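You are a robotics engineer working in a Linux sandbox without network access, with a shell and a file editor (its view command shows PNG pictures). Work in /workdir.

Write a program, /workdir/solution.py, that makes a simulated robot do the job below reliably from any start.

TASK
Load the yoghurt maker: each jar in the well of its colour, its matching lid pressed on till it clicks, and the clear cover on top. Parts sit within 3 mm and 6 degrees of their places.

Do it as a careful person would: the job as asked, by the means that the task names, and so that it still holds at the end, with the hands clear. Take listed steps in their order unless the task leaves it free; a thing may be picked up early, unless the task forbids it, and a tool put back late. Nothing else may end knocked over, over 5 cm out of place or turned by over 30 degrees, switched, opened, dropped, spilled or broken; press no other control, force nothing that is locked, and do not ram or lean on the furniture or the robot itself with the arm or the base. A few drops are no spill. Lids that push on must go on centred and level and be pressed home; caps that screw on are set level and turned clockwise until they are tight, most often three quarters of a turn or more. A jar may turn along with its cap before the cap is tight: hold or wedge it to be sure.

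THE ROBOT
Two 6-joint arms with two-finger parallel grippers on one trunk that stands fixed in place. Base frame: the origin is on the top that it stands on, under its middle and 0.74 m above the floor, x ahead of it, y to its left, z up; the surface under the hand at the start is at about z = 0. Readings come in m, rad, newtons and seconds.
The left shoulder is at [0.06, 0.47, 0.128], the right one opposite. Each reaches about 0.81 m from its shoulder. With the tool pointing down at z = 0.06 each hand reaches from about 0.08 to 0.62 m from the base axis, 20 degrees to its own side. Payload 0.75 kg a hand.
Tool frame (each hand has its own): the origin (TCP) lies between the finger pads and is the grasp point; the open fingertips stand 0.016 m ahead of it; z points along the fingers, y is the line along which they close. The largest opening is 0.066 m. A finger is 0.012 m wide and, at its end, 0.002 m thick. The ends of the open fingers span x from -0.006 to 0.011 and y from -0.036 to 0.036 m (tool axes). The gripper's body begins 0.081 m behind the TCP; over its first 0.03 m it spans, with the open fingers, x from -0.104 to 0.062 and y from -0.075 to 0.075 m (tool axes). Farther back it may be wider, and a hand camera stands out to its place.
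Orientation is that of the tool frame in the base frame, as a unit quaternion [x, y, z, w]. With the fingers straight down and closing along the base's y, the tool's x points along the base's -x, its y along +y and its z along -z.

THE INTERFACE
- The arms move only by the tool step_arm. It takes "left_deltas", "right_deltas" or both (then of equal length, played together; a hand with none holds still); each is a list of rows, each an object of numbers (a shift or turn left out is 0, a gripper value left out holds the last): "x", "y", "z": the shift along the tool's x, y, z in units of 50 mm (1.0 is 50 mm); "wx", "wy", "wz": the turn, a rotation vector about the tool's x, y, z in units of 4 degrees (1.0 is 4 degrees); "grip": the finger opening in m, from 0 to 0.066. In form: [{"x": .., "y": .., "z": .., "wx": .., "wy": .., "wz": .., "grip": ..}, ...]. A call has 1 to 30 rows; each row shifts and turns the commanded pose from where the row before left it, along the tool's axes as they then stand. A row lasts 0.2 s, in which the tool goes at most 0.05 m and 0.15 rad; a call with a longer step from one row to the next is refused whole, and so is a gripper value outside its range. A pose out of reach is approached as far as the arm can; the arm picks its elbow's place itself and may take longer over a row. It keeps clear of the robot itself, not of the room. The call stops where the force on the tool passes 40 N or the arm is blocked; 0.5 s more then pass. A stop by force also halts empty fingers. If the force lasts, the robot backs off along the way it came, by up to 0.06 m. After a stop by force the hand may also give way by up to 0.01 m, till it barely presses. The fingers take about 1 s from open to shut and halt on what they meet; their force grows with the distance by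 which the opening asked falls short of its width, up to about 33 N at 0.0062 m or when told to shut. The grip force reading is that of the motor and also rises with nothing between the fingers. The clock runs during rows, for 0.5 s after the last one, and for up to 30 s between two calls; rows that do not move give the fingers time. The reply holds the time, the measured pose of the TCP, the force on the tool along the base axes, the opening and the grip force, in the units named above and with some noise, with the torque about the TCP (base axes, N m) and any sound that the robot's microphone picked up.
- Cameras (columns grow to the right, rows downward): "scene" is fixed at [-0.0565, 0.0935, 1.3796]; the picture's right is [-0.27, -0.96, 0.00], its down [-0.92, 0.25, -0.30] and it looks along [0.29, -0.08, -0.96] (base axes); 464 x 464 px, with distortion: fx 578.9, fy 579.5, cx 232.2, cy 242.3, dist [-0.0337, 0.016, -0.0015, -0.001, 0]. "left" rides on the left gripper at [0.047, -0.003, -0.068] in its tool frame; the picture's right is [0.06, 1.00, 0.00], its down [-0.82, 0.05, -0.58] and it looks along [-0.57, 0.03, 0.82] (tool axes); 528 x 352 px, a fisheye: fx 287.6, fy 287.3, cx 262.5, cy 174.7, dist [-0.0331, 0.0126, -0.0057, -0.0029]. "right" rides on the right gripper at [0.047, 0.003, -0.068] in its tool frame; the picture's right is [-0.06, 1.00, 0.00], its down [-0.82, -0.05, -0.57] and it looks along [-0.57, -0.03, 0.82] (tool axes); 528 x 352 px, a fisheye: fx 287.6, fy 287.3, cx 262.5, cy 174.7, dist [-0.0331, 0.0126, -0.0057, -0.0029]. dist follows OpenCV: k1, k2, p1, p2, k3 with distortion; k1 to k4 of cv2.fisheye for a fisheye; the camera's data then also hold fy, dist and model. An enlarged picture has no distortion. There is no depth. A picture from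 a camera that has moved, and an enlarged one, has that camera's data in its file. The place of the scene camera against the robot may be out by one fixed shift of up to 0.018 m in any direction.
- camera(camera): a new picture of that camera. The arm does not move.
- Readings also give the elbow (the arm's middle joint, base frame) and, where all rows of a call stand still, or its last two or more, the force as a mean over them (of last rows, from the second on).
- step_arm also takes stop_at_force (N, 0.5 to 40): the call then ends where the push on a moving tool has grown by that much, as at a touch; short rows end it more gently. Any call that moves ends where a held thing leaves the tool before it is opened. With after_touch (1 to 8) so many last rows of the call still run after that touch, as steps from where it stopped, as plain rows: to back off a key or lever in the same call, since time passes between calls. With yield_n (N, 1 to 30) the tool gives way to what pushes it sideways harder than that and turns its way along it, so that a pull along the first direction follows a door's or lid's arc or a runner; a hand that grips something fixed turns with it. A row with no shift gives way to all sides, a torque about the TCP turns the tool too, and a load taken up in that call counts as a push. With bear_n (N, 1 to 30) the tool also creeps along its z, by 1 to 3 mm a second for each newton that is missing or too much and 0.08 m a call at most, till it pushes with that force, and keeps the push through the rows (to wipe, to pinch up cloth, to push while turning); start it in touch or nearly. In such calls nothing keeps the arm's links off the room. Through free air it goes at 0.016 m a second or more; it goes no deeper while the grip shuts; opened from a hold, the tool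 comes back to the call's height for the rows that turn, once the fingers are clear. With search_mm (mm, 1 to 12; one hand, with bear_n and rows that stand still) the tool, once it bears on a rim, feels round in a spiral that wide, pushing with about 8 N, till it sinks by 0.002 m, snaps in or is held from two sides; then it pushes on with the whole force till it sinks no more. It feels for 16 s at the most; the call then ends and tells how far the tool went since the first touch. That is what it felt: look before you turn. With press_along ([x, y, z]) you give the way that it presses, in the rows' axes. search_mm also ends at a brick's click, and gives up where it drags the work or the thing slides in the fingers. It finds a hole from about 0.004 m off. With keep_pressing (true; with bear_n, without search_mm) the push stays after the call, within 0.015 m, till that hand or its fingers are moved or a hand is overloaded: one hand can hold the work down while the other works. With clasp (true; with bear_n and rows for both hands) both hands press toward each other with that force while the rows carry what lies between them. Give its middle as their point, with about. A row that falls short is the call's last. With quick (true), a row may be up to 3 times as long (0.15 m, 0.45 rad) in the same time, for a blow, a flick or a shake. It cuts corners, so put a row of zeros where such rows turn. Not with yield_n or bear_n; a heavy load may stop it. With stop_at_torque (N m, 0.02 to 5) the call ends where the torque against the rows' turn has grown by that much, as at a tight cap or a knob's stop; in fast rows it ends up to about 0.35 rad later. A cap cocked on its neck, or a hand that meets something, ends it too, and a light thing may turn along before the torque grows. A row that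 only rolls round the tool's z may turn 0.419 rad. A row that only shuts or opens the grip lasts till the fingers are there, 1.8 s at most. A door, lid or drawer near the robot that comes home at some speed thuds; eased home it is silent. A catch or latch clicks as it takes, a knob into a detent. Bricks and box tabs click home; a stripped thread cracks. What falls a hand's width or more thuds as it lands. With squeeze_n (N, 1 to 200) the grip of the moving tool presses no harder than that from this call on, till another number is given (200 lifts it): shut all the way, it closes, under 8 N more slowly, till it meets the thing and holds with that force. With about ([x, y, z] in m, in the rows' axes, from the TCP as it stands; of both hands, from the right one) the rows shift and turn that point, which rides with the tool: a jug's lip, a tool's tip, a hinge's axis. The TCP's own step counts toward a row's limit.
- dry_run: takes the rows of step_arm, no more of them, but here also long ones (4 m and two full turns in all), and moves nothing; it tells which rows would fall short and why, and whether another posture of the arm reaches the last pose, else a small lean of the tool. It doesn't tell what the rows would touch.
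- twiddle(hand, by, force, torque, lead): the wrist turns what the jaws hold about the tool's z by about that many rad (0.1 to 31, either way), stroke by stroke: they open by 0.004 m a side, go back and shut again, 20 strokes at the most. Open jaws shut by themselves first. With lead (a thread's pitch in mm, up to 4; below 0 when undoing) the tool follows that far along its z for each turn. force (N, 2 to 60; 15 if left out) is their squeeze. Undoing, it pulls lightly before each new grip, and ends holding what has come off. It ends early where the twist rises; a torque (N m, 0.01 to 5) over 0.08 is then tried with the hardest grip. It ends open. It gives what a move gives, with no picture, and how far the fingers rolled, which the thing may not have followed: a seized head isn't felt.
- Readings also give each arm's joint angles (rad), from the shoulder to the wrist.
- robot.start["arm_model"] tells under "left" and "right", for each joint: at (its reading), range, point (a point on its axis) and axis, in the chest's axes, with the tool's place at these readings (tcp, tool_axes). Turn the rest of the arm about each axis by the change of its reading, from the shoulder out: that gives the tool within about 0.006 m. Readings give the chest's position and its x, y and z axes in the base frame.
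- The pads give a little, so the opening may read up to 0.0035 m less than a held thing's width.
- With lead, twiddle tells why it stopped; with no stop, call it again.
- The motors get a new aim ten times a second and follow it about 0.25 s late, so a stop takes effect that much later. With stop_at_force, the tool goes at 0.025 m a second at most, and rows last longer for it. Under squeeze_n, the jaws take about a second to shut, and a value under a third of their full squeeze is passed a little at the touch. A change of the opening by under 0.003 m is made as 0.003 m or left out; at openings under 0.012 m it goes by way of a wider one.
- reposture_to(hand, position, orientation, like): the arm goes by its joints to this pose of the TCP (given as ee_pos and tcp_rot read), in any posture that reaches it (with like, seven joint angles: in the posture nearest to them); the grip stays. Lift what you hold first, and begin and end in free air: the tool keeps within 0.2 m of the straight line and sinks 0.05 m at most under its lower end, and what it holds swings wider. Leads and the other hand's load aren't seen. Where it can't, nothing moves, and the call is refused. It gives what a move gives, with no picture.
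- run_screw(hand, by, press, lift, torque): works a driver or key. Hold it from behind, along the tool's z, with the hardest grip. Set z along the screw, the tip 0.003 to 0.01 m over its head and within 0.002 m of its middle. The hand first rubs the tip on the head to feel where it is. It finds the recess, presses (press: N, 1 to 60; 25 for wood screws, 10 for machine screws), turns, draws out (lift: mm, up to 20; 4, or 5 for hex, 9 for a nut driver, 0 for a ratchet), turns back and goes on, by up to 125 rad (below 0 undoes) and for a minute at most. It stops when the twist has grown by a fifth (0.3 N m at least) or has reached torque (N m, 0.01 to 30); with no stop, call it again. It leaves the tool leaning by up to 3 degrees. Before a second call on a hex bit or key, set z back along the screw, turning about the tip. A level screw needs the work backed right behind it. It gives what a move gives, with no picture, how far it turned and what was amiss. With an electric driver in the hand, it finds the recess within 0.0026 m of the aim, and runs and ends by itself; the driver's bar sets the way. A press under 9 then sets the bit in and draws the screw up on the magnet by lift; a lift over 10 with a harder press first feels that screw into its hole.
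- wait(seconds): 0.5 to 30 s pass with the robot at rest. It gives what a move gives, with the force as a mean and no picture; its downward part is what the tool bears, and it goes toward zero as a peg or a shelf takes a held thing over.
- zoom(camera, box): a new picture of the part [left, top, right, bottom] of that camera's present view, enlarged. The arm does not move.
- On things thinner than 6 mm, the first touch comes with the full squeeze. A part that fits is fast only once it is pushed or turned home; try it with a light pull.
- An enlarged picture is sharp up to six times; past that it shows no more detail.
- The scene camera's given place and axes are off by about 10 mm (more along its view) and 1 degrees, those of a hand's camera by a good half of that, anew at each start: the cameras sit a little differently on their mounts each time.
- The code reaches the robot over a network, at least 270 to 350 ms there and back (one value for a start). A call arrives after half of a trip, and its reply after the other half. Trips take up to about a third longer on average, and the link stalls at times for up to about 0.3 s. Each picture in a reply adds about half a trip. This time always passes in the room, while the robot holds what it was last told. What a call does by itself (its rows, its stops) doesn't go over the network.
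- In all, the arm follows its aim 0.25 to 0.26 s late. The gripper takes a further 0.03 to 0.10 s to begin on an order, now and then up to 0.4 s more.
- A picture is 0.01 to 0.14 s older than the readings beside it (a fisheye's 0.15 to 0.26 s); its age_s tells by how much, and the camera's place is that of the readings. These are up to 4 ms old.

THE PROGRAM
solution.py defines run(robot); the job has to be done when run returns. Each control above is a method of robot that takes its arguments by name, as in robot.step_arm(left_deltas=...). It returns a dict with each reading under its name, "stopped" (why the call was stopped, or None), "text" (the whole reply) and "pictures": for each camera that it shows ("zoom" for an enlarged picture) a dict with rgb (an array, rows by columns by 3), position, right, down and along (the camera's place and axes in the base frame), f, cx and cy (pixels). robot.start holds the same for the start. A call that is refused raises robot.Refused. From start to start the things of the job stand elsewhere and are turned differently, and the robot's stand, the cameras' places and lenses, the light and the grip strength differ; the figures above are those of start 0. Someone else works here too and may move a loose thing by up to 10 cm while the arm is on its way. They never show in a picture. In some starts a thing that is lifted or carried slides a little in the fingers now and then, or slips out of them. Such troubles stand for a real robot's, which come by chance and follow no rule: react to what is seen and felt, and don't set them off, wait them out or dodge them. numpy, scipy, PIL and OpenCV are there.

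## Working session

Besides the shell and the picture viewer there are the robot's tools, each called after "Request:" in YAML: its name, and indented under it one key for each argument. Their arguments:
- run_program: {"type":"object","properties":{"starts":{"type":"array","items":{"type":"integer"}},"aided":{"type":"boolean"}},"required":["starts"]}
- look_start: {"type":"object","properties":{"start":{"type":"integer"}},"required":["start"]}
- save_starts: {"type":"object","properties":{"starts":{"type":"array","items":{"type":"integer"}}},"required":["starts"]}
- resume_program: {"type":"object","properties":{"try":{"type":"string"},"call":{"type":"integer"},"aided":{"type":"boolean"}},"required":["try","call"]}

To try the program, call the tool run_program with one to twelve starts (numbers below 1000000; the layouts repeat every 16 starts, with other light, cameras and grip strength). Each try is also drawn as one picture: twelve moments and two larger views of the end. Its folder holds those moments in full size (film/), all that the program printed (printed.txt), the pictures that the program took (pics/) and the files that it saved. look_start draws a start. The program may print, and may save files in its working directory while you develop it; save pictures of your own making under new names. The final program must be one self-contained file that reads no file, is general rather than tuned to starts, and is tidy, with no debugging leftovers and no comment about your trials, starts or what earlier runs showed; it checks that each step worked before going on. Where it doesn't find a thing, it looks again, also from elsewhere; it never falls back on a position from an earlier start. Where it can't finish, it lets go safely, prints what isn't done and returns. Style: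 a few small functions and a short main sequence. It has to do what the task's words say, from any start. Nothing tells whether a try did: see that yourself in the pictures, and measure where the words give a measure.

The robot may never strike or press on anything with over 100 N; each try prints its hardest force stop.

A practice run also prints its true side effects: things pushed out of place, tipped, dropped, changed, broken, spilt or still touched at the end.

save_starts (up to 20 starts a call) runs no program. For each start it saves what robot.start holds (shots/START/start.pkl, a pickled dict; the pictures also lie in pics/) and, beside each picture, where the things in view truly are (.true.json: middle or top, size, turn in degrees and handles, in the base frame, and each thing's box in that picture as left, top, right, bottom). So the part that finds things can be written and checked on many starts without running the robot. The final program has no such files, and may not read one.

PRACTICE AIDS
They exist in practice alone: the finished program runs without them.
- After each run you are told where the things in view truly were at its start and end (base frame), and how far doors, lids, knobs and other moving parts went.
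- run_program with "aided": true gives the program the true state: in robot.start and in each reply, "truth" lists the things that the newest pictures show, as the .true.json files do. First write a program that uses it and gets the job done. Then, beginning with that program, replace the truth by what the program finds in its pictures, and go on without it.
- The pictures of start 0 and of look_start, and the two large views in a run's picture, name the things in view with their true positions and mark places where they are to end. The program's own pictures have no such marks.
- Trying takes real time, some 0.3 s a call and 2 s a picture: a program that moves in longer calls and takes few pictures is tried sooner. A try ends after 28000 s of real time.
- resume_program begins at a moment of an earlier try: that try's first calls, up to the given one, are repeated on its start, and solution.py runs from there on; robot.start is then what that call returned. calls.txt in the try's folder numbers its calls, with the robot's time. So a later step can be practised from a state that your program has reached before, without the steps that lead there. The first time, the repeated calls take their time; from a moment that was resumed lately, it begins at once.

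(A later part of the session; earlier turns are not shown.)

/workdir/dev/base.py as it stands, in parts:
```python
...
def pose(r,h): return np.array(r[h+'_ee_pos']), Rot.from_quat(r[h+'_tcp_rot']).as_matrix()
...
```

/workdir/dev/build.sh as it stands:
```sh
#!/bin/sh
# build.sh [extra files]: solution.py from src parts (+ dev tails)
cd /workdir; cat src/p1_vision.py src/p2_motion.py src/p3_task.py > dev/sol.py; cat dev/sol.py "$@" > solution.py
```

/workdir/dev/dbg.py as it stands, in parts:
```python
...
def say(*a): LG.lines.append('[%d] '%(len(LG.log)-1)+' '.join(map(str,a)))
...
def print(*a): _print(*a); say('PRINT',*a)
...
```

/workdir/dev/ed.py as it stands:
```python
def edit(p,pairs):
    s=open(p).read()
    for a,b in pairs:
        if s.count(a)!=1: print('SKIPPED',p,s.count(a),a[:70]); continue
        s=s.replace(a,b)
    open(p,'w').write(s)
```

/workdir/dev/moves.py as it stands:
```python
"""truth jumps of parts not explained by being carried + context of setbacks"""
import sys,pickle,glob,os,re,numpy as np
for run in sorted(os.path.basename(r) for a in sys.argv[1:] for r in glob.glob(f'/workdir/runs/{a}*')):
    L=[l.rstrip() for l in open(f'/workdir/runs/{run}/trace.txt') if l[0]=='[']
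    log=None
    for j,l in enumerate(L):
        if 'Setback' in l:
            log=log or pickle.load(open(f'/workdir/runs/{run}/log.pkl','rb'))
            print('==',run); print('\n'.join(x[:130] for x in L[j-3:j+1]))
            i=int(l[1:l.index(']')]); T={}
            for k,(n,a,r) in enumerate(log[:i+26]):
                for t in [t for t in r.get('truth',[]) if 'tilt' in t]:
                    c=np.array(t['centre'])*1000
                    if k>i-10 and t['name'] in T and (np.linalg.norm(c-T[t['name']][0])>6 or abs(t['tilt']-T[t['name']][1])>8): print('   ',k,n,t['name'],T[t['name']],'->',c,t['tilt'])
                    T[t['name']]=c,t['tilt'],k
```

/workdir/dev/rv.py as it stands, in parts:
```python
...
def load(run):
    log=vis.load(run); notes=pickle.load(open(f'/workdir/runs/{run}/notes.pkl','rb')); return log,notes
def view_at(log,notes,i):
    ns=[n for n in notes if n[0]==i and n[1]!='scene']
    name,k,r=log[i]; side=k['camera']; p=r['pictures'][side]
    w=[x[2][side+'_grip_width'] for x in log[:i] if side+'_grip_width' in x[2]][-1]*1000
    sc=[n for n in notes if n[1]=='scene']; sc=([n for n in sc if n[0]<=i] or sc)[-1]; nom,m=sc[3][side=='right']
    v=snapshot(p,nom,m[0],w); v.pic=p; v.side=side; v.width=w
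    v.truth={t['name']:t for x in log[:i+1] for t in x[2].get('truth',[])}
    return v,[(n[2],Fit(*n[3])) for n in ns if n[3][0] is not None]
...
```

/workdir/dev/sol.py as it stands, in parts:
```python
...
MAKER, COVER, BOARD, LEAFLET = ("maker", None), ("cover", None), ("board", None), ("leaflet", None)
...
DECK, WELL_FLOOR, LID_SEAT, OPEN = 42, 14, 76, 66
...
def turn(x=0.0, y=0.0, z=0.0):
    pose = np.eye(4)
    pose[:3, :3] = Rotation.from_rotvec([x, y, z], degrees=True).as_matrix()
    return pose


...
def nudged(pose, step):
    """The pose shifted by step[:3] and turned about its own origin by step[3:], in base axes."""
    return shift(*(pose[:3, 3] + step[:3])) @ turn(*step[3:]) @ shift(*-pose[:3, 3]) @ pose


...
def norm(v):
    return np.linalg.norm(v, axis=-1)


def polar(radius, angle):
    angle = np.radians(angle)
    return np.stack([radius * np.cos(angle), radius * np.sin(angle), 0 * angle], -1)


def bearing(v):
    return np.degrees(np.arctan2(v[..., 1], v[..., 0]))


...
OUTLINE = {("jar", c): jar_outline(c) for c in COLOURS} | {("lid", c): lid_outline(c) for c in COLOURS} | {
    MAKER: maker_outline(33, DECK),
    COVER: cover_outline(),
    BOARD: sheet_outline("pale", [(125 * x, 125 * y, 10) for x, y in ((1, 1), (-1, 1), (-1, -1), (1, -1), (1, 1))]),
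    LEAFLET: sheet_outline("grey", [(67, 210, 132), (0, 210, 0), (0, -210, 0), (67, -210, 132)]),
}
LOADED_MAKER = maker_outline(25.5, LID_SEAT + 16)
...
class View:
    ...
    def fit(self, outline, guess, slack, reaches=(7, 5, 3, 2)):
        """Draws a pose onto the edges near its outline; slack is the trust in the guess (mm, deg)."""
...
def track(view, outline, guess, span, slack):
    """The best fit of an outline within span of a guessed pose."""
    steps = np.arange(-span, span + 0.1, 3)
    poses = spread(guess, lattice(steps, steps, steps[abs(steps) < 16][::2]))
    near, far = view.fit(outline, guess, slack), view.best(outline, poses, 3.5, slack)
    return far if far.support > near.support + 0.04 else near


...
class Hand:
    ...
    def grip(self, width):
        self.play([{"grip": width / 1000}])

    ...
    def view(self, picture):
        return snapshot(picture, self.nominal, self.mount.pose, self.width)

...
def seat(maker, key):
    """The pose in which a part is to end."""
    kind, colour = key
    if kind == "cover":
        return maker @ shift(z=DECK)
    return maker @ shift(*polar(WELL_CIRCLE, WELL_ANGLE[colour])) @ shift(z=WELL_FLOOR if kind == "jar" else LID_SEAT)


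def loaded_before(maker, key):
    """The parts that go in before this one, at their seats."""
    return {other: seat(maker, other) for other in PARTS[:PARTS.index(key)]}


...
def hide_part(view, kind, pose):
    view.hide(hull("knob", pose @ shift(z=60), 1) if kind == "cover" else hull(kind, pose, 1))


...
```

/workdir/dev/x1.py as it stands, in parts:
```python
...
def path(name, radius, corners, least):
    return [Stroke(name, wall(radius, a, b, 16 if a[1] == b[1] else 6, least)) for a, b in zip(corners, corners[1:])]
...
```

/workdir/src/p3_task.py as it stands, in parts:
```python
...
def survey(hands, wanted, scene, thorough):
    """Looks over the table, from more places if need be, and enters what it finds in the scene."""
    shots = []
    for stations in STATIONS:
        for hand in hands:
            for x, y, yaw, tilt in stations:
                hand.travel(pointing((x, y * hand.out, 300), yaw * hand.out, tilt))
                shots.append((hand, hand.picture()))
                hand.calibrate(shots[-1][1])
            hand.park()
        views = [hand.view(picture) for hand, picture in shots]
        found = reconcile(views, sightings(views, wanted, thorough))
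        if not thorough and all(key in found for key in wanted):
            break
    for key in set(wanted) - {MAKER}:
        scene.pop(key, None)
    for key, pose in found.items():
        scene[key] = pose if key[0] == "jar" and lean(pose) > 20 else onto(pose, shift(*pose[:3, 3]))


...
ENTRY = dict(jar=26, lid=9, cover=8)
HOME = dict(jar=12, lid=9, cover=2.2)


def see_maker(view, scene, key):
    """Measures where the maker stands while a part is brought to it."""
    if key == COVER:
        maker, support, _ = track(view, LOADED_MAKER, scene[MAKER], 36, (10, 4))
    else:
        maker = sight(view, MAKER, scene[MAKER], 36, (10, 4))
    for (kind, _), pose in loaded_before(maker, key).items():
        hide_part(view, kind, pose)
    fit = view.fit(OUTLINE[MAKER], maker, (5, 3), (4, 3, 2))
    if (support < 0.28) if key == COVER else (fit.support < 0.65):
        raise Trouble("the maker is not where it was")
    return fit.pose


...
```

Request:
run_program:
  starts: [104,105,106,107,108,109,110,111,117,119]
  aided: true

```text
start 104: the program ran to its end; ended at 800 s after 515 calls; force stops 0; side effects: none; picture: runs/025_start104/film.png
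truly, at the start (base frame, m): yoghurt maker middle [0.333, -0.112, 0.025], turned -70.0 degrees; cherry yoghurt jar middle [0.437, 0.135, 0.046], turned 170.0 degrees; blueberry yoghurt jar middle [0.526, 0.291, 0.025], turned -94.0 degrees; lemon yoghurt jar middle [0.313, 0.31, 0.046], turned 65.0 degrees; apple yoghurt jar middle [0.336, 0.2, 0.046], turned -139.0 degrees; clear cover middle [0.294, -0.361, 0.041], turned -92.0 degrees; red jar lid middle [0.346, 0.098, 0.018], turned 79.0 degrees; blue jar lid middle [0.261, 0.107, 0.018], turned 90.0 degrees; yellow jar lid middle [0.209, 0.305, 0.014], turned -93.0 degrees; green jar lid middle [0.241, 0.182, 0.018], turned -162.0 degrees; yoghurt board middle [0.344, 0.191, 0.005], turned -90.0 degrees; yoghurt leaflet middle [0.606, -0.003, 0.133], turned -89.0 degrees; light switch rocker middle [0.735, 0.4, 0.353], turned to -7.0 degrees (shut -7.0, open 7.0)
truly, at the end (base frame, m): yoghurt maker middle [0.333, -0.112, 0.025], turned -70.0 degrees; cherry yoghurt jar middle [0.383, -0.137, 0.05], turned 122.0 degrees; blueberry yoghurt jar middle [0.358, -0.062, 0.05], turned -80.0 degrees; lemon yoghurt jar middle [0.282, -0.089, 0.05], turned 33.0 degrees; apple yoghurt jar middle [0.31, -0.164, 0.05], turned 149.0 degrees; clear cover middle [0.332, -0.114, 0.083], turned -56.0 degrees; red jar lid middle [0.383, -0.137, 0.084], turned 79.0 degrees; blue jar lid middle [0.358, -0.062, 0.084], turned 62.0 degrees; yellow jar lid middle [0.282, -0.089, 0.084], turned 36.0 degrees; green jar lid middle [0.31, -0.164, 0.084], turned 74.0 degrees; yoghurt board middle [0.344, 0.191, 0.005], turned -90.0 degrees
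truly, parts that move: light switch rocker turns from -7 (shut) to 7 (open) degrees: -7 at the start, -7 to -7 on the way, -7 at the end
Setback: the blue lid is not where it was
The yoghurt maker is loaded.

start 105: the program ran to its end; ended at 799 s after 487 calls; force stops 0; side effects: none; picture: runs/025_start105/film.png
truly, at the start (base frame, m): yoghurt maker middle [0.256, -0.078, 0.025], turned 1.0 degrees; cherry yoghurt jar middle [0.465, 0.102, 0.046], turned 130.0 degrees; blueberry yoghurt jar middle [0.415, 0.356, 0.025], turned -4.0 degrees; lemon yoghurt jar middle [0.324, 0.293, 0.046], turned 3.0 degrees; apple yoghurt jar middle [0.428, 0.175, 0.046], turned -90.0 degrees; clear cover middle [0.276, -0.371, 0.041], turned 43.0 degrees; red jar lid middle [0.441, 0.021, 0.008], turned -77.0 degrees; blue jar lid middle [0.262, 0.092, 0.018], turned 90.0 degrees; yellow jar lid middle [0.232, 0.263, 0.018], turned -9.0 degrees; green jar lid middle [0.332, 0.166, 0.018], turned -16.0 degrees; yoghurt leaflet middle [0.615, -0.085, 0.133], turned -90.0 degrees; yoghurt board middle [0.345, 0.175, 0.005], turned -90.0 degrees
truly, at the end (base frame, m): yoghurt maker middle [0.257, -0.078, 0.025], turned 1.0 degrees; cherry yoghurt jar middle [0.295, -0.038, 0.05], turned 158.0 degrees; blueberry yoghurt jar middle [0.216, -0.039, 0.05], turned -127.0 degrees; lemon yoghurt jar middle [0.217, -0.119, 0.05], turned 141.0 degrees; apple yoghurt jar middle [0.296, -0.117, 0.05], turned 114.0 degrees; clear cover middle [0.257, -0.076, 0.083], turned 66.0 degrees; red jar lid middle [0.295, -0.038, 0.084], turned -58.0 degrees; blue jar lid middle [0.216, -0.039, 0.084], turned 132.0 degrees; yellow jar lid middle [0.217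, -0.119, 0.084], turned -147.0 degrees; green jar lid middle [0.296, -0.117, 0.084], turned -14.0 degrees; yoghurt board middle [0.345, 0.175, 0.005], turned -90.0 degrees
truly, parts that move: light switch rocker turns from -7 (shut) to 7 (open) degrees: -7 at the start, -7 to -7 on the way, -7 at the end
Setback: the yellow jar left the hand
Setback: the green lid is not where it was
The yoghurt maker is loaded.

start 106: the program ran to its end; ended at 690 s after 425 calls; force stops 0; side effects: none; picture: runs/025_start106/film.png
truly, at the start (base frame, m): yoghurt maker middle [0.293, -0.133, 0.025], turned -87.0 degrees; cherry yoghurt jar middle [0.349, 0.183, 0.046], turned 158.0 degrees; blueberry yoghurt jar middle [0.46, 0.291, 0.046], turned -162.0 degrees; lemon yoghurt jar middle [0.378, 0.293, 0.046], turned -142.0 degrees; apple yoghurt jar middle [0.429, 0.188, 0.046], turned -130.0 degrees; clear cover middle [0.315, -0.387, 0.041], turned -169.0 degrees; red jar lid middle [0.465, 0.083, 0.018], turned 56.0 degrees; blue jar lid middle [0.336, 0.075, 0.018], turned -10.0 degrees; yellow jar lid middle [0.208, 0.262, 0.015], turned 9.0 degrees; green jar lid middle [0.262, 0.175, 0.018], turned 90.0 degrees; yoghurt board middle [0.345, 0.175, 0.005], turned -90.0 degrees; yoghurt leaflet middle [0.617, -0.082, 0.133], turned -91.0 degrees; light switch rocker middle [0.735, 0.4, 0.353], turned to -7.0 degrees (shut -7.0, open 7.0)
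truly, at the end (base frame, m): yoghurt maker middle [0.293, -0.133, 0.025], turned -87.0 degrees; cherry yoghurt jar middle [0.334, -0.171, 0.05], turned 63.0 degrees; blueberry yoghurt jar middle [0.33, -0.092, 0.05], turned 168.0 degrees; lemon yoghurt jar middle [0.25, -0.095, 0.05], turned 173.0 degrees; apple yoghurt jar middle [0.255, -0.176, 0.05], turned 98.0 degrees; clear cover middle [0.293, -0.132, 0.083], turned -144.0 degrees; red jar lid middle [0.334, -0.171, 0.084], turned 11.0 degrees; blue jar lid middle [0.33, -0.092, 0.084], turned 146.0 degrees; yellow jar lid middle [0.25, -0.095, 0.084], turned 126.0 degrees; green jar lid middle [0.255, -0.176, 0.084], turned -46.0 degrees; yoghurt board middle [0.345, 0.175, 0.005], turned -90.0 degrees
truly, parts that move: light switch rocker turns from -7 (shut) to 7 (open) degrees: -7 at the start, -7 to -7 on the way, -7 at the end
The yoghurt maker is loaded.

start 107: the program ran to its end; ended at 780 s after 465 calls; force stops 0; side effects: none; picture: runs/025_start107/film.png
truly, at the start (base frame, m): yoghurt maker middle [0.312, -0.101, 0.025], turned -83.0 degrees; cherry yoghurt jar middle [0.439, 0.064, 0.046], turned -153.0 degrees; blueberry yoghurt jar middle [0.536, 0.234, 0.025], turned -102.0 degrees; lemon yoghurt jar middle [0.35, 0.296, 0.046], turned 159.0 degrees; apple yoghurt jar middle [0.416, 0.175, 0.046], turned -97.0 degrees; clear cover middle [0.258, -0.373, 0.041], turned -64.0 degrees; red jar lid middle [0.348, 0.097, 0.018], turned -109.0 degrees; blue jar lid middle [0.241, 0.113, 0.018], turned 83.0 degrees; yellow jar lid middle [0.213, 0.279, 0.016], turned 105.0 degrees; green jar lid middle [0.34, 0.215, 0.018], turned 134.0 degrees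; yoghurt board middle [0.334, 0.185, 0.005], turned -97.0 degrees; yoghurt leaflet middle [0.603, -0.126, 0.133], turned -95.0 degrees
truly, at the end (base frame, m): yoghurt maker middle [0.312, -0.101, 0.025], turned -83.0 degrees; cherry yoghurt jar middle [0.356, -0.136, 0.05], turned 104.0 degrees; blueberry yoghurt jar middle [0.346, -0.056, 0.05], turned 111.0 degrees; lemon yoghurt jar middle [0.268, -0.068, 0.05], turned 107.0 degrees; apple yoghurt jar middle [0.277, -0.145, 0.05], turned 177.0 degrees; clear cover middle [0.312, -0.101, 0.083], turned 13.0 degrees; red jar lid middle [0.356, -0.136, 0.084], turned -71.0 degrees; blue jar lid middle [0.346, -0.056, 0.084], turned -67.0 degrees; yellow jar lid middle [0.268, -0.068, 0.084], turned -135.0 degrees; green jar lid middle [0.277, -0.145, 0.084], turned -83.0 degrees; yoghurt board middle [0.334, 0.185, 0.005], turned -97.0 degrees; yoghurt leaflet middle [0.603, -0.126, 0.133], turned -95.0 degrees
truly, parts that move: light switch rocker turns from -7 (shut) to 7 (open) degrees: -7 at the start, -7 to -7 on the way, -7 at the end
The yoghurt maker is loaded.

start 108: the program ran to its end; ended at 983 s after 586 calls; force stops 0; side effects: none; picture: runs/025_start108/film.png
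truly, at the start (base frame, m): yoghurt maker middle [0.285, -0.122, 0.025], turned -107.0 degrees; cherry yoghurt jar middle [0.404, 0.095, 0.046], turned -104.0 degrees; blueberry yoghurt jar middle [0.469, 0.302, 0.046], turned 19.0 degrees; lemon yoghurt jar middle [0.347, 0.372, 0.025], turned 8.0 degrees; apple yoghurt jar middle [0.436, 0.181, 0.046], turned -87.0 degrees; clear cover middle [0.27, -0.392, 0.041], turned 53.0 degrees; red jar lid middle [0.224, 0.087, 0.016], turned 87.0 degrees; blue jar lid middle [0.363, 0.167, 0.018], turned 12.0 degrees; yellow jar lid middle [0.263, 0.313, 0.014], turned 174.0 degrees; green jar lid middle [0.254, 0.204, 0.018], turned 26.0 degrees; yoghurt board middle [0.353, 0.178, 0.005], turned -87.0 degrees; yoghurt leaflet middle [0.6, -0.042, 0.133], turned -90.0 degrees; light switch rocker middle [0.735, 0.4, 0.353], turned to -7.0 degrees (shut -7.0, open 7.0)
truly, at the end (base frame, m): yoghurt maker middle [0.285, -0.122, 0.025], turned -107.0 degrees; cherry yoghurt jar middle [0.311, -0.172, 0.05], turned 63.0 degrees; blueberry yoghurt jar middle [0.334, -0.097, 0.05], turned -105.0 degrees; lemon yoghurt jar middle [0.259, -0.073, 0.05], turned 131.0 degrees; apple yoghurt jar middle [0.237, -0.148, 0.05], turned 18.0 degrees; clear cover middle [0.286, -0.12, 0.083], turned 72.0 degrees; red jar lid middle [0.311, -0.172, 0.084], turned 86.0 degrees; blue jar lid middle [0.334, -0.097, 0.084], turned -12.0 degrees; yellow jar lid middle [0.259, -0.073, 0.084], turned 37.0 degrees; green jar lid middle [0.237, -0.148, 0.084], turned -144.0 degrees; yoghurt board middle [0.353, 0.178, 0.005], turned -87.0 degrees
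truly, parts that move: light switch rocker turns from -7 (shut) to 7 (open) degrees: -7 at the start, -7 to -7 on the way, -7 at the end
Setback: the green jar left the hand
Setback: the maker is not where it was
Setback: the cover is nowhere to be seen
The yoghurt maker is loaded.

start 109: the program ran to its end; ended at 697 s after 426 calls; force stops 0; side effects: none; picture: runs/025_start109/film.png
truly, at the start (base frame, m): yoghurt maker middle [0.333, -0.108, 0.025], turned -112.0 degrees; cherry yoghurt jar middle [0.43, 0.09, 0.046], turned -96.0 degrees; blueberry yoghurt jar middle [0.505, 0.35, 0.025], turned 170.0 degrees; lemon yoghurt jar middle [0.367, 0.264, 0.046], turned -96.0 degrees; apple yoghurt jar middle [0.44, 0.172, 0.046], turned -96.0 degrees; clear cover middle [0.331, -0.382, 0.041], turned 27.0 degrees; red jar lid middle [0.348, 0.099, 0.018], turned 84.0 degrees; blue jar lid middle [0.351, 0.175, 0.018], turned -87.0 degrees; yellow jar lid middle [0.257, 0.296, 0.018], turned 49.0 degrees; green jar lid middle [0.245, 0.121, 0.018], turned -103.0 degrees; yoghurt board middle [0.357, 0.181, 0.005], turned -96.0 degrees; yoghurt leaflet middle [0.616, -0.103, 0.133], turned -88.0 degrees; light switch rocker middle [0.735, 0.4, 0.353], turned to -7.0 degrees (shut -7.0, open 7.0)
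truly, at the end (base frame, m): yoghurt maker middle [0.333, -0.108, 0.025], turned -112.0 degrees; cherry yoghurt jar middle [0.355, -0.158, 0.05], turned -85.0 degrees; blueberry yoghurt jar middle [0.385, -0.085, 0.05], turned 98.0 degrees; lemon yoghurt jar middle [0.311, -0.055, 0.05], turned -169.0 degrees; apple yoghurt jar middle [0.281, -0.128, 0.05], turned 88.0 degrees; clear cover middle [0.333, -0.107, 0.083], turned 72.0 degrees; red jar lid middle [0.355, -0.158, 0.084], turned -7.0 degrees; blue jar lid middle [0.385, -0.085, 0.084], turned -98.0 degrees; yellow jar lid middle [0.311, -0.055, 0.084], turned -21.0 degrees; green jar lid middle [0.281, -0.128, 0.084], turned 120.0 degrees; yoghurt board middle [0.357, 0.181, 0.005], turned -96.0 degrees
truly, parts that move: light switch rocker turns from -7 (shut) to 7 (open) degrees: -7 at the start, -7 to -7 on the way, -7 at the end
The yoghurt maker is loaded.

start 110: the program ran to its end; ended at 568 s after 376 calls; force stops 0; side effects: none; picture: runs/025_start110/film.png
truly, at the start (base frame, m): yoghurt maker middle [0.217, -0.065, 0.025], turned -91.0 degrees; cherry yoghurt jar middle [0.261, 0.232, 0.046], turned -163.0 degrees; blueberry yoghurt jar middle [0.436, 0.31, 0.025], turned -87.0 degrees; lemon yoghurt jar middle [0.304, 0.333, 0.046], turned 98.0 degrees; apple yoghurt jar middle [0.353, 0.223, 0.046], turned 57.0 degrees; clear cover middle [0.233, -0.315, 0.041], turned 175.0 degrees; red jar lid middle [0.272, 0.119, 0.018], turned 26.0 degrees; blue jar lid middle [0.115, 0.115, 0.015], turned 165.0 degrees; yellow jar lid middle [0.217, 0.355, 0.017], turned -124.0 degrees; green jar lid middle [0.182, 0.2, 0.018], turned 109.0 degrees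; yoghurt leaflet middle [0.499, -0.056, 0.133], turned -87.0 degrees; yoghurt board middle [0.245, 0.225, 0.005], turned -90.0 degrees; light switch rocker middle [0.635, 0.45, 0.353], turned to -7.0 degrees (shut -7.0, open 7.0)
truly, at the end (base frame, m): yoghurt maker middle [0.217, -0.066, 0.025], turned -91.0 degrees; cherry yoghurt jar middle [0.256, -0.106, 0.05], turned 93.0 degrees; blueberry yoghurt jar middle [0.257, -0.028, 0.05], turned 45.0 degrees; lemon yoghurt jar middle [0.177, -0.026, 0.05], turned 68.0 degrees; apple yoghurt jar middle [0.177, -0.106, 0.05], turned 54.0 degrees; clear cover middle [0.218, -0.065, 0.083], turned -134.0 degrees; red jar lid middle [0.256, -0.106, 0.084], turned -1.0 degrees; blue jar lid middle [0.257, -0.028, 0.084], turned 83.0 degrees; yellow jar lid middle [0.177, -0.026, 0.084], turned 58.0 degrees; green jar lid middle [0.177, -0.106, 0.084], turned 59.0 degrees; yoghurt board middle [0.245, 0.225, 0.005], turned -90.0 degrees; light switch rocker middle [0.635, 0.45, 0.353], turned to -7.0 degrees (shut -7.0, open 7.0); yoghurt leaflet middle [0.499, -0.056, 0.133], turned -87.0 degrees
truly, parts that move: light switch rocker turns from -7 (shut) to 7 (open) degrees: -7 at the start, -7 to -7 on the way, -7 at the end
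Setback: the blue jar left the hand
The yoghurt maker is loaded.

start 111: the program ran to its end; ended at 564 s after 367 calls; force stops 0; side effects: none; picture: runs/025_start111/film.png
truly, at the start (base frame, m): yoghurt maker middle [0.325, 0.015, 0.025], turned -90.0 degrees; cherry yoghurt jar middle [0.442, 0.198, 0.046], turned -88.0 degrees; blueberry yoghurt jar middle [0.421, 0.403, 0.046], turned -34.0 degrees; lemon yoghurt jar middle [0.346, 0.381, 0.046], turned -169.0 degrees; apple yoghurt jar middle [0.456, 0.311, 0.046], turned -79.0 degrees; clear cover middle [0.247, -0.26, 0.041], turned 42.0 degrees; red jar lid middle [0.366, 0.177, 0.018], turned 37.0 degrees; blue jar lid middle [0.245, 0.16, 0.016], turned -12.0 degrees; yellow jar lid middle [0.221, 0.357, 0.016], turned -68.0 degrees; green jar lid middle [0.308, 0.274, 0.018], turned 111.0 degrees; yoghurt board middle [0.356, 0.279, 0.005], turned -88.0 degrees; light switch rocker middle [0.735, 0.5, 0.353], turned to -7.0 degrees (shut -7.0, open 7.0); yoghurt leaflet middle [0.598, -0.095, 0.133], turned -95.0 degrees
truly, at the end (base frame, m): yoghurt maker middle [0.325, 0.015, 0.025], turned -90.0 degrees; cherry yoghurt jar middle [0.365, -0.026, 0.05], turned -179.0 degrees; blueberry yoghurt jar middle [0.364, 0.054, 0.05], turned -34.0 degrees; lemon yoghurt jar middle [0.286, 0.053, 0.05], turned 142.0 degrees; apple yoghurt jar middle [0.286, -0.026, 0.05], turned -103.0 degrees; clear cover middle [0.326, 0.015, 0.083], turned 110.0 degrees; red jar lid middle [0.365, -0.026, 0.084], turned 17.0 degrees; blue jar lid middle [0.364, 0.054, 0.084], turned -144.0 degrees; yellow jar lid middle [0.286, 0.053, 0.084], turned 70.0 degrees; green jar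 lid middle [0.286, -0.026, 0.084], turned 65.0 degrees; yoghurt board middle [0.356, 0.279, 0.005], turned -88.0 degrees
truly, parts that move: light switch rocker turns from -7 (shut) to 7 (open) degrees: -7 at the start, -7 to -7 on the way, -7 at the end
Setback: the blue lid is not where it was
The yoghurt maker is loaded.

start 117: the program ran to its end; ended at 701 s after 431 calls; force stops 0; side effects: none; picture: runs/025_start117/film.png
truly, at the start (base frame, m): yoghurt maker middle [0.292, -0.085, 0.025], turned -93.0 degrees; cherry yoghurt jar middle [0.503, 0.055, 0.04], turned 71.0 degrees; blueberry yoghurt jar middle [0.433, 0.299, 0.046], turned -144.0 degrees; lemon yoghurt jar middle [0.345, 0.258, 0.046], turned -90.0 degrees; apple yoghurt jar middle [0.443, 0.143, 0.046], turned -96.0 degrees; clear cover middle [0.348, -0.413, 0.041], turned 41.0 degrees; red jar lid middle [0.341, 0.192, 0.018], turned 88.0 degrees; blue jar lid middle [0.243, 0.087, 0.018], turned 31.0 degrees; yellow jar lid middle [0.259, 0.286, 0.018], turned -10.0 degrees; green jar lid middle [0.269, 0.167, 0.018], turned -103.0 degrees; yoghurt board middle [0.345, 0.175, 0.005], turned -90.0 degrees; yoghurt leaflet middle [0.616, -0.085, 0.133], turned -90.0 degrees; light switch rocker middle [0.735, 0.4, 0.353], turned to -7.0 degrees (shut -7.0, open 7.0)
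truly, at the end (base frame, m): yoghurt maker middle [0.292, -0.085, 0.025], turned -93.0 degrees; cherry yoghurt jar middle [0.331, -0.126, 0.05], turned -35.0 degrees; blueberry yoghurt jar middle [0.333, -0.049, 0.05], turned -112.0 degrees; lemon yoghurt jar middle [0.254, -0.045, 0.05], turned -69.0 degrees; apple yoghurt jar middle [0.252, -0.123, 0.05], turned 21.0 degrees; clear cover middle [0.293, -0.084, 0.083], turned -1.0 degrees; red jar lid middle [0.331, -0.126, 0.084], turned 56.0 degrees; blue jar lid middle [0.333, -0.049, 0.084], turned 66.0 degrees; yellow jar lid middle [0.254, -0.045, 0.084], turned -62.0 degrees; green jar lid middle [0.252, -0.123, 0.084], turned 140.0 degrees; yoghurt board middle [0.345, 0.175, 0.005], turned -90.0 degrees
truly, parts that move: light switch rocker turns from -7 (shut) to 7 (open) degrees: -7 at the start, -7 to -7 on the way, -7 at the end
The yoghurt maker is loaded.

start 119: the program ran to its end; ended at 582 s after 375 calls; force stops 0; side effects: none; picture: runs/025_start119/film.png
truly, at the start (base frame, m): yoghurt maker middle [0.315, 0.016, 0.025], turned -93.0 degrees; cherry yoghurt jar middle [0.444, 0.172, 0.046], turned 155.0 degrees; blueberry yoghurt jar middle [0.42, 0.458, 0.025], turned -175.0 degrees; lemon yoghurt jar middle [0.35, 0.337, 0.046], turned 11.0 degrees; apple yoghurt jar middle [0.458, 0.274, 0.046], turned -5.0 degrees; clear cover middle [0.239, -0.255, 0.041], turned 19.0 degrees; red jar lid middle [0.345, 0.192, 0.018], turned 90.0 degrees; blue jar lid middle [0.26, 0.212, 0.018], turned 153.0 degrees; yellow jar lid middle [0.253, 0.412, 0.015], turned 29.0 degrees; green jar lid middle [0.221, 0.317, 0.018], turned -54.0 degrees; yoghurt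 board middle [0.345, 0.275, 0.005], turned -90.0 degrees
truly, at the end (base frame, m): yoghurt maker middle [0.315, 0.015, 0.025], turned -93.0 degrees; cherry yoghurt jar middle [0.354, -0.025, 0.05], turned 35.0 degrees; blueberry yoghurt jar middle [0.357, 0.053, 0.05], turned -172.0 degrees; lemon yoghurt jar middle [0.278, 0.058, 0.05], turned -28.0 degrees; apple yoghurt jar middle [0.274, -0.023, 0.05], turned -10.0 degrees; clear cover middle [0.317, 0.016, 0.083], turned 83.0 degrees; red jar lid middle [0.354, -0.025, 0.084], turned 57.0 degrees; blue jar lid middle [0.357, 0.053, 0.084], turned 32.0 degrees; yellow jar lid middle [0.278, 0.058, 0.084], turned -131.0 degrees; green jar lid middle [0.274, -0.023, 0.084], turned 41.0 degrees; yoghurt board middle [0.345, 0.275, 0.005], turned -90.0 degrees
truly, parts that move: light switch rocker turns from -7 (shut) to 7 (open) degrees: -7 at the start, -7 to -7 on the way, -7 at the end
Setback: the blue jar left the hand
The yoghurt maker is loaded.
```

```bash
cd /workdir; python dev/st.py 025; python dev/moves.py 025 | grep -v "^\[.*\(track\|took\)" | cut -c1-130; grep "^\[" runs/025_start108/trace.txt | awk '/PLAN cover/{f=1} f' | grep -v "track cover" | cut -c1-110 | head -40
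```

```text
jar 40 looks [ 5.  9. 11.] []
  err before entry sd [0.6 0.5 0.5 0.5] max [1.3 1.  1.  1.4] | at entry: true z max 21 lean max 2, est z [15.  18.2 21.5]
  seated est max [1.2 2.3 7.6 1.8] true max [1.6 2.1 0.  0. ]
lid 40 looks [4.  6.1 8. ] []
  err before entry sd [0.6 0.7 0.4 0.4] max [1.3 1.9 1.2 1.9] | at entry: true z max 9 lean max 10, est z [0.9 1.9 8.8]
  seated est max [0.4 1.6 1.4 7. ] true max [1.6 1.7 1.  0. ]
cover 10 looks [5.5 7.2 9. ] []
  err before entry sd [0.5 0.8 0.5 0.4] max [0.8 1.5 1.3 0.7] | at entry: true z max 4 lean max 1, est z [-0.7  0.9  3.5]
  seated est max [2.7 2.6 2.5 2.6] true max [2. 2. 0. 0.]
Counter({'20T': 35, '20F 25T': 5})
== 025_start104
[253] PLAN blue lid left tilt 15 roll 315 to [349.1 -60.8  72. ] final
[260] PRINT Setback: the blue lid is not where it was
    259 step_arm blue jar lid (array([261., 107.,  18.]), 0, 258) -> [287. 123.  18.] 0
== 025_start105
[173]    ! step_arm stopped in row 7 (left hand): the held thing left the tool; the commanded pose is now the measured one None
[173] PRINT Setback: the yellow jar left the hand
    173 step_arm lemon yoghurt jar (array([324., 293.,  46.]), 0, 172) -> [326. 287.  46.] 0
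== 025_start105
[309] PLAN green lid left tilt 10 roll 0 to [135.  90.   0.]
[315] PRINT Setback: the green lid is not where it was
    314 step_arm green jar lid (array([332., 166.,  18.]), 0, 313) -> [304. 123.  18.] 0
== 025_start108
[148]    ! step_arm stopped in row 6 (left hand): the held thing left the tool; the commanded pose is now the measured one None
[148] PRINT Setback: the green jar left the hand
== 025_start108
[469]    off [ 0.9  1.8 73.5] t1.3 true [ 1.  1. 75.] t0 Fz -4.3
[471] PRINT Setback: the maker is not where it was
    464 step_arm clear cover (array([ 270., -393.,   41.]), 0, 463) -> [ 269. -392.  160.] 1
    465 step_arm clear cover (array([ 269., -392.,  160.]), 1, 464) -> [ 283. -129.  164.] 1
    466 step_arm clear cover (array([ 283., -129.,  164.]), 1, 465) -> [ 275. -128.  159.] 2
    468 step_arm clear cover (array([ 275., -128.,  159.]), 2, 467) -> [ 286. -121.  157.] 0
    470 step_arm clear cover (array([ 286., -121.,  158.]), 0, 469) -> [ 283. -125.  112.] 1
    472 step_arm clear cover (array([ 283., -125.,  112.]), 1, 471) -> [ 283. -124.  162.] 1
    473 step_arm clear cover (array([ 283., -124.,  162.]), 1, 472) -> [  87. -167.  159.] 2
    475 step_arm clear cover (array([  87., -167.,  159.]), 2, 474) -> [  86. -162.   63.] 2
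    476 step_arm clear cover (array([  86., -162.,   63.]), 2, 475) -> [  86. -162.   49.] 2
    477 step_arm clear cover (array([  86., -162.,   49.]), 2, 476) -> [  91. -162.   41.] 0
== 025_start108
[476]  bear (3, 2.6) {} moved [ -0.1   0.  -14.8] F [-0.4, 2.2, 2.5]
[479]  set down [  90.  -160.9   44.8] (array([  91., -162.,   41.]), 0)
[516] SURVEY missing [('cover', None)] [(array([-2. , -2.6, 13.5]), np.float64(0.95)), (array([-4.3,  4.9, 13.5]), np.float64(0.97
[516] PRINT Setback: the cover is nowhere to be seen
== 025_start110
[56]    ! step_arm stopped in row 6 (left hand): the held thing left the tool; the commanded pose is now the measured one None
[56] PRINT Setback: the blue jar left the hand
    56 step_arm blueberry yoghurt jar (array([491., 324.,  36.]), 0, 55) -> [486. 314.  36.] 0
== 025_start111
[170] PLAN blue lid left tilt 15 roll 45 to [361.5  45.8  81.7] final
[177] PRINT Setback: the blue lid is not where it was
    176 step_arm blue jar lid (array([245., 160.,  15.]), 18, 175) -> [160. 133.   8.] 0
== 025_start119
[38]    ! step_arm stopped in row 7 (left hand): the held thing left the tool; the commanded pose is now the measured one thud
[38] PRINT Setback: the blue jar left the hand
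    37 step_arm blueberry yoghurt jar (array([421., 458.,  25.]), 90, 36) -> [424. 462. 132.] 88
    38 step_arm blueberry yoghurt jar (array([424., 462., 132.]), 88, 37) -> [336. 441.  25.] 90
[451] PLAN cover right tilt 0 roll 0 to [ 280.6 -129.3   44. ] final
[463]  took True w 27.1 [ 0.5 -0.1  0.3  0.  -0.2 -0.2]
[467]   track maker s40 q4 [14.7  4.5 -5.2  0.2 -1.2  0. ]
[467]    off [-12.2  -6.5  75.2] t1.5 true [-10.  -6.  76.] t2 Fz 0.8
[469]   track maker s44 q5 [ 0.  -0.3 -0.1  1.2 -1.4  0.1]
[469]    off [ 0.9  1.8 73.5] t1.3 true [ 1.  1. 75.] t0 Fz -4.3
[471]   track maker s25 q0 [-2.4  0.  -0.7 -0.6 -0.5 -0. ]
[471] PRINT Setback: the maker is not where it was
[474]   HOLD [ 0.7 -0.2  2.8  0.2  0.6  0. ]
[476]  bear (3, 2.6) {} moved [ -0.1   0.  -14.8] F [-0.4, 2.2, 2.5]
[479]  set down [  90.  -160.9   44.8] (array([  91., -162.,   41.]), 0)
[516] SURVEY missing [('cover', None)] [(array([-2. , -2.6, 13.5]), np.float64(0.95)), (array([-4.3,  4.9, 13.
[516] PRINT Setback: the cover is nowhere to be seen
[553] SURVEY missing [] [(array([-2. , -2.6, 13.5]), np.float64(0.95)), (array([-4.3,  4.9, 13.5]), np.float64
[553] PLAN cover right tilt 0 roll 0 to [ 284.2 -122.8   44. ] final
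[564]  took True w 27.1 [ 1.  -0.3 -0.2  0.1  0.5 -0.2]
[567]   track maker s67 q10 [ 9.9 -3.3 -3.4 -0.9 -2.6  0. ]
[567]    off [-6.7 -1.4 76.2] t3.6 true [-5. -3. 77.] t3 Fz -6.2
[569]   track maker s62 q10 [-1.5  1.  -0.1  0.4 -0.3  0. ]
[569]    off [-2.9  0.5 29.2] t0.5 true [-2.  0. 30.] t0 Fz 2.5
[571]   track maker s54 q3 [-2.2  0.2  0.4  0.5  0.6  0. ]
[571]    off [ 0.   3.  12.2] t0.9 true [ 0.  3. 13.] t1 Fz 1.0
[573]   track maker s50 q1 [-0.2  0.4 -1.3  0.7 -0.6  0. ]
[573]    off [-0.8 -0.8 10.7] t1.0 true [ 0.  0. 12.] t1 Fz -0.4
[575]   track maker s47 q1 [-0.1  0.5 -0.7  0.6 -0.2  0. ]
[575]    off [ 1.2 -0.   1.2] t0.2 true [2. 0. 2.] t1 Fz 2.8
[575]  entered
[577]  bear (4, 1.4) {} moved [ 1.8  0.7 -2.9] F [-0.9, -1.9, 7.2]
[578]   HOLD [ 1.4  0.  -0.  -0.   1.2  0. ]
[578]   track maker s44 q3 [-0.1  0.5 -0.6  0.6 -0.3  0. ]
[578]    off [ 0.3  1.6 -1. ] t0.7 true [1. 2. 0.] t0 Fz 7.2
[582]   track maker s42 q1 [ 0.6 -1.4 -0.6  0.4  0.6 -0. ]
[582]  SEATED True cover [-1.6  1.8 -2.1] t2.3 true [1. 2. 0.] t0
[586] PRINT The yoghurt maker is loaded.
```

```bash
cd /workdir && python dev/rv.py 025_start108 469 471 569 573
```

```text
(no output)
```

View /workdir/pics/rv.png

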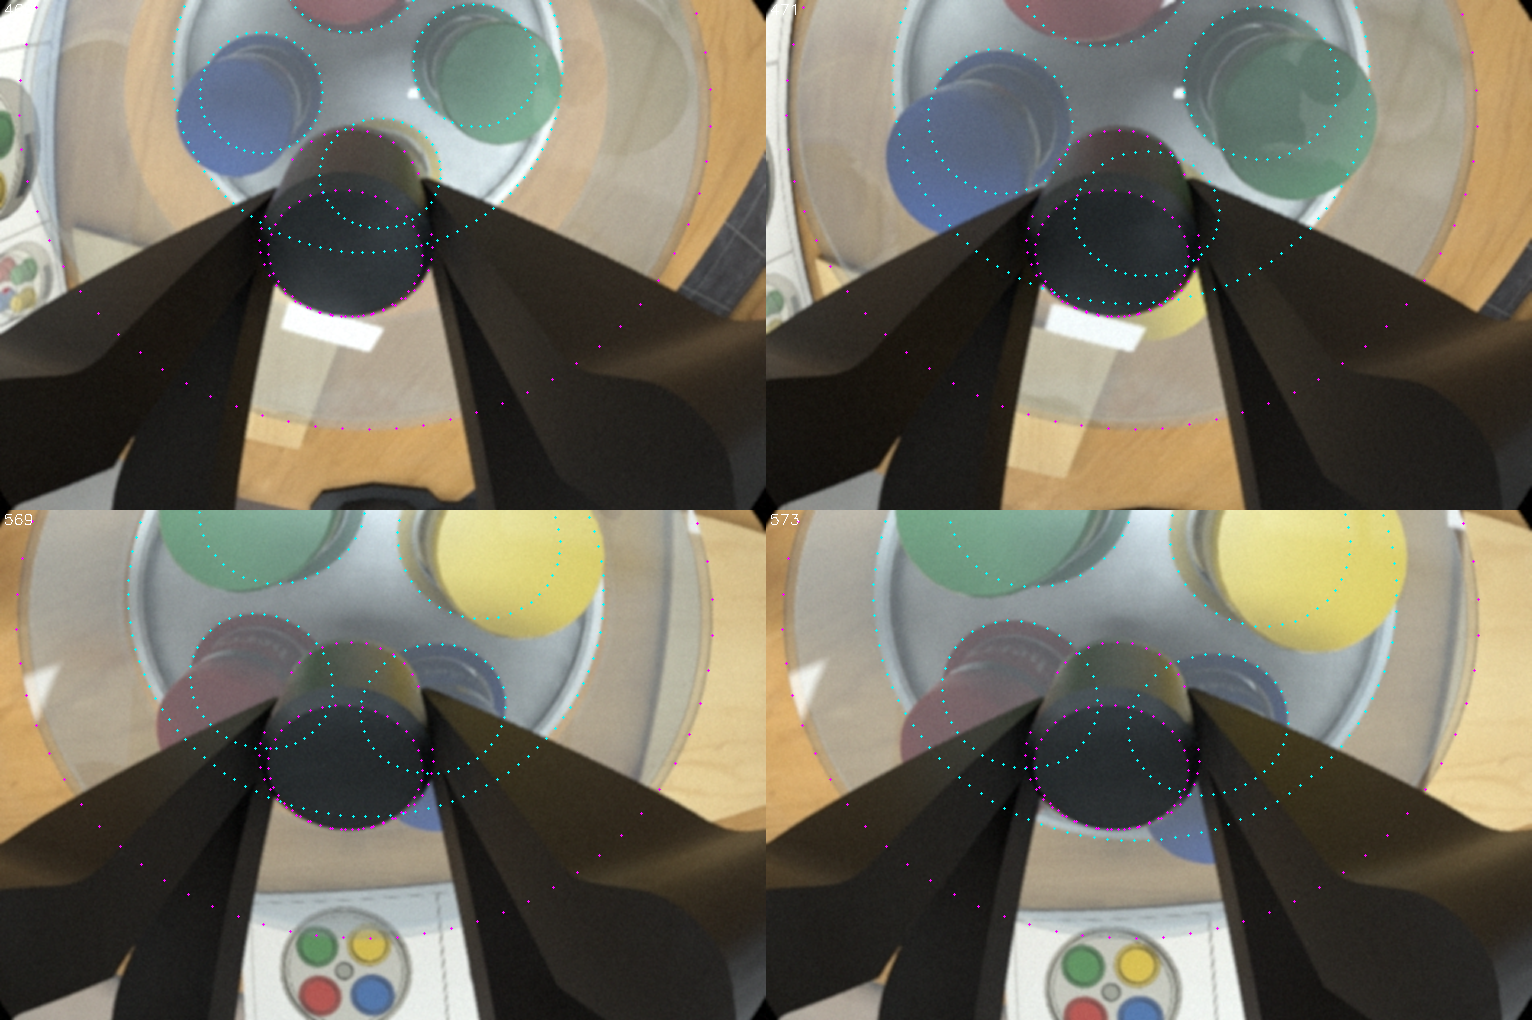

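```bash
cd /workdir/dev && cat > b9.py <<'E'
"""cover phase: maker fits with the haze taken off"""
import sys; sys.path.insert(0,'/workdir/dev')
from rv import *
from multiprocessing import Pool
HAZE=(0,35,55,70)
def job(run):
    log,notes=load(run); out=[]; rng=np.random.default_rng(1); M=None
    for n in notes:
        if n[1]=='maker': M=n[3][0]
        if n[1]!='over' or n[2]!=COVER or (rng.random()>.55 and '108' not in run): continue
        row=[]; gs=nudged(M,rng.normal(size=6)*(3,3,2,.6,.6,.6)),nudged(M,np.r_[polar(rng.uniform(60,100),rng.uniform(0,360)),0,0,rng.normal()*10])
        v0,_=view_at(log,notes,n[0]); T=v0.truth; true=1000*(np.array(T['clear cover']['centre'])-T['yoghurt maker']['centre'])-(0,0,58); rgb=v0.rgb.copy()
        for haze in HAZE:
            r=[]
            for g in gs:
                v=v0; v.rgb=np.maximum(rgb-haze,0); hide_part(v,'cover',n[3][0])
                f=track(v,LOADED_MAKER,g,24,(10,4))
                for k,p in loaded_before(f.pose,COVER).items(): hide_part(v,k[0],p)
                h=v.fit(OUTLINE[MAKER],f.pose,(5,3),(4,3,2))
                e=turn(z=bearing(h.pose[:3,0]))[:3,:3]@(np.linalg.inv(seat(h.pose,COVER))@n[3][0])[:3,3]+(0,0,0)-true
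                r+=[f.support,h.support,*e]
            row.append(r)
        out.append(row)
    return out
if __name__=='__main__':
    R=np.array(sum(Pool(2).map(job,sorted(os.path.basename(r) for a in ('016','019','025') for r in glob.glob(f'/workdir/runs/{a}*'))),[])); print(len(R))
    for j,h in enumerate(HAZE):
        r=R[:,j]; w=r[norm(r[:,7:10])>8]
        print(h,'s1',100*np.sort(r[:,0])[:4],'wrong',100*np.sort(w[:,5])[-3:],'s2',100*np.sort(r[:,1])[:4],'wrong',100*np.sort(w[:,6])[-3:],'err',r[:,2:5].std(0).round(2).tolist(),abs(r[:,2:5]).max(0))
E
time python b9.py
```

```text
150
0 s1 [36.1 40.4 40.7 41.3] wrong [27.8 29.7 38.6] s2 [36.8 41.7 43.2 45. ] wrong [31.1 31.2 45.9] err [1.24, 1.11, 0.4] [4.6 4.1 1.6]
35 s1 [40.  42.5 43.  43.9] wrong [27.3 27.6 29.2] s2 [45.  45.9 53.7 56.1] wrong [34.  34.1 41.7] err [1.22, 1.09, 0.42] [4.9 3.7 1.6]
55 s1 [42.6 44.1 46.2 46.9] wrong [28.6 28.7 28.9] s2 [44.7 45.  53.7 55.6] wrong [34.8 38.6 39.5] err [1.24, 1.09, 0.41] [4.7 3.9 1.6]
70 s1 [46.6 47.  47.6 48.1] wrong [30.6 31.2 31.7] s2 [45.  46.2 48.8 54.5] wrong [35.9 37.5 40. ] err [1.24, 1.08, 0.48] [4.9 4.2 2.4]
real	2m12.695s
user	3m47.387s
sys	0m12.470s
```

```bash
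cd /workdir && cat > /tmp/e4.py <<'E'
import sys; sys.path.insert(0,'dev')
from ed import edit
edit('src/p3_task.py',[
('''    for key in set(wanted) - {MAKER}:
        scene.pop(key, None)
''',''),
('''    if key == COVER:
        maker, support''','''    if key == COVER:
        view.rgb = np.maximum(view.rgb - COVER_HAZE, 0)
        maker, support'''),
('(support < 0.28)','(support < 0.3)'),
('HOME = dict(jar=12, lid=9, cover=2.2)\n','HOME = dict(jar=12, lid=9, cover=2.2)\nCOVER_HAZE = 50\n'),
])
E
python /tmp/e4.py; cat dev/exp_drop.py
```

```text
_over=over_seat; _done=set()
DROPS={('jar','red'):(30,20,-45),('lid','blue'):(-35,-35,-10),('lid','green'):(0,70,0)}
def over_seat(hand,scene):
    k=hand.load
    if k in DROPS and k not in _done:
        _done.add(k); c=scene[MAKER][:3,3]-hand.pose[:3,3]; c[2]=0; c/=norm(c)
        d={'red':45*c-50*UP,'blue':45*c-25*UP,'green':-75*c}[k[1]]
        hand.move(shift(*d)@hand.pose); say('DROP',k); hand.grip(OPEN)
    return _over(hand,scene)
```

```bash
cd /workdir && cat > dev/exp_drop.py <<'E'

_over=over_seat; _n={}
DROPS={('jar','red'):1,('jar','yellow'):3,COVER:1}
def over_seat(hand,scene):
    k=hand.load; _n[k]=_n.get(k,0)+1
    if DROPS.get(k)==_n[k]: say('DROP',k); hand.grip(OPEN)
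    return _over(hand,scene)
E
dev/build.sh dev/dbg.py dev/exp_drop.py
```

```text
(no output)
```

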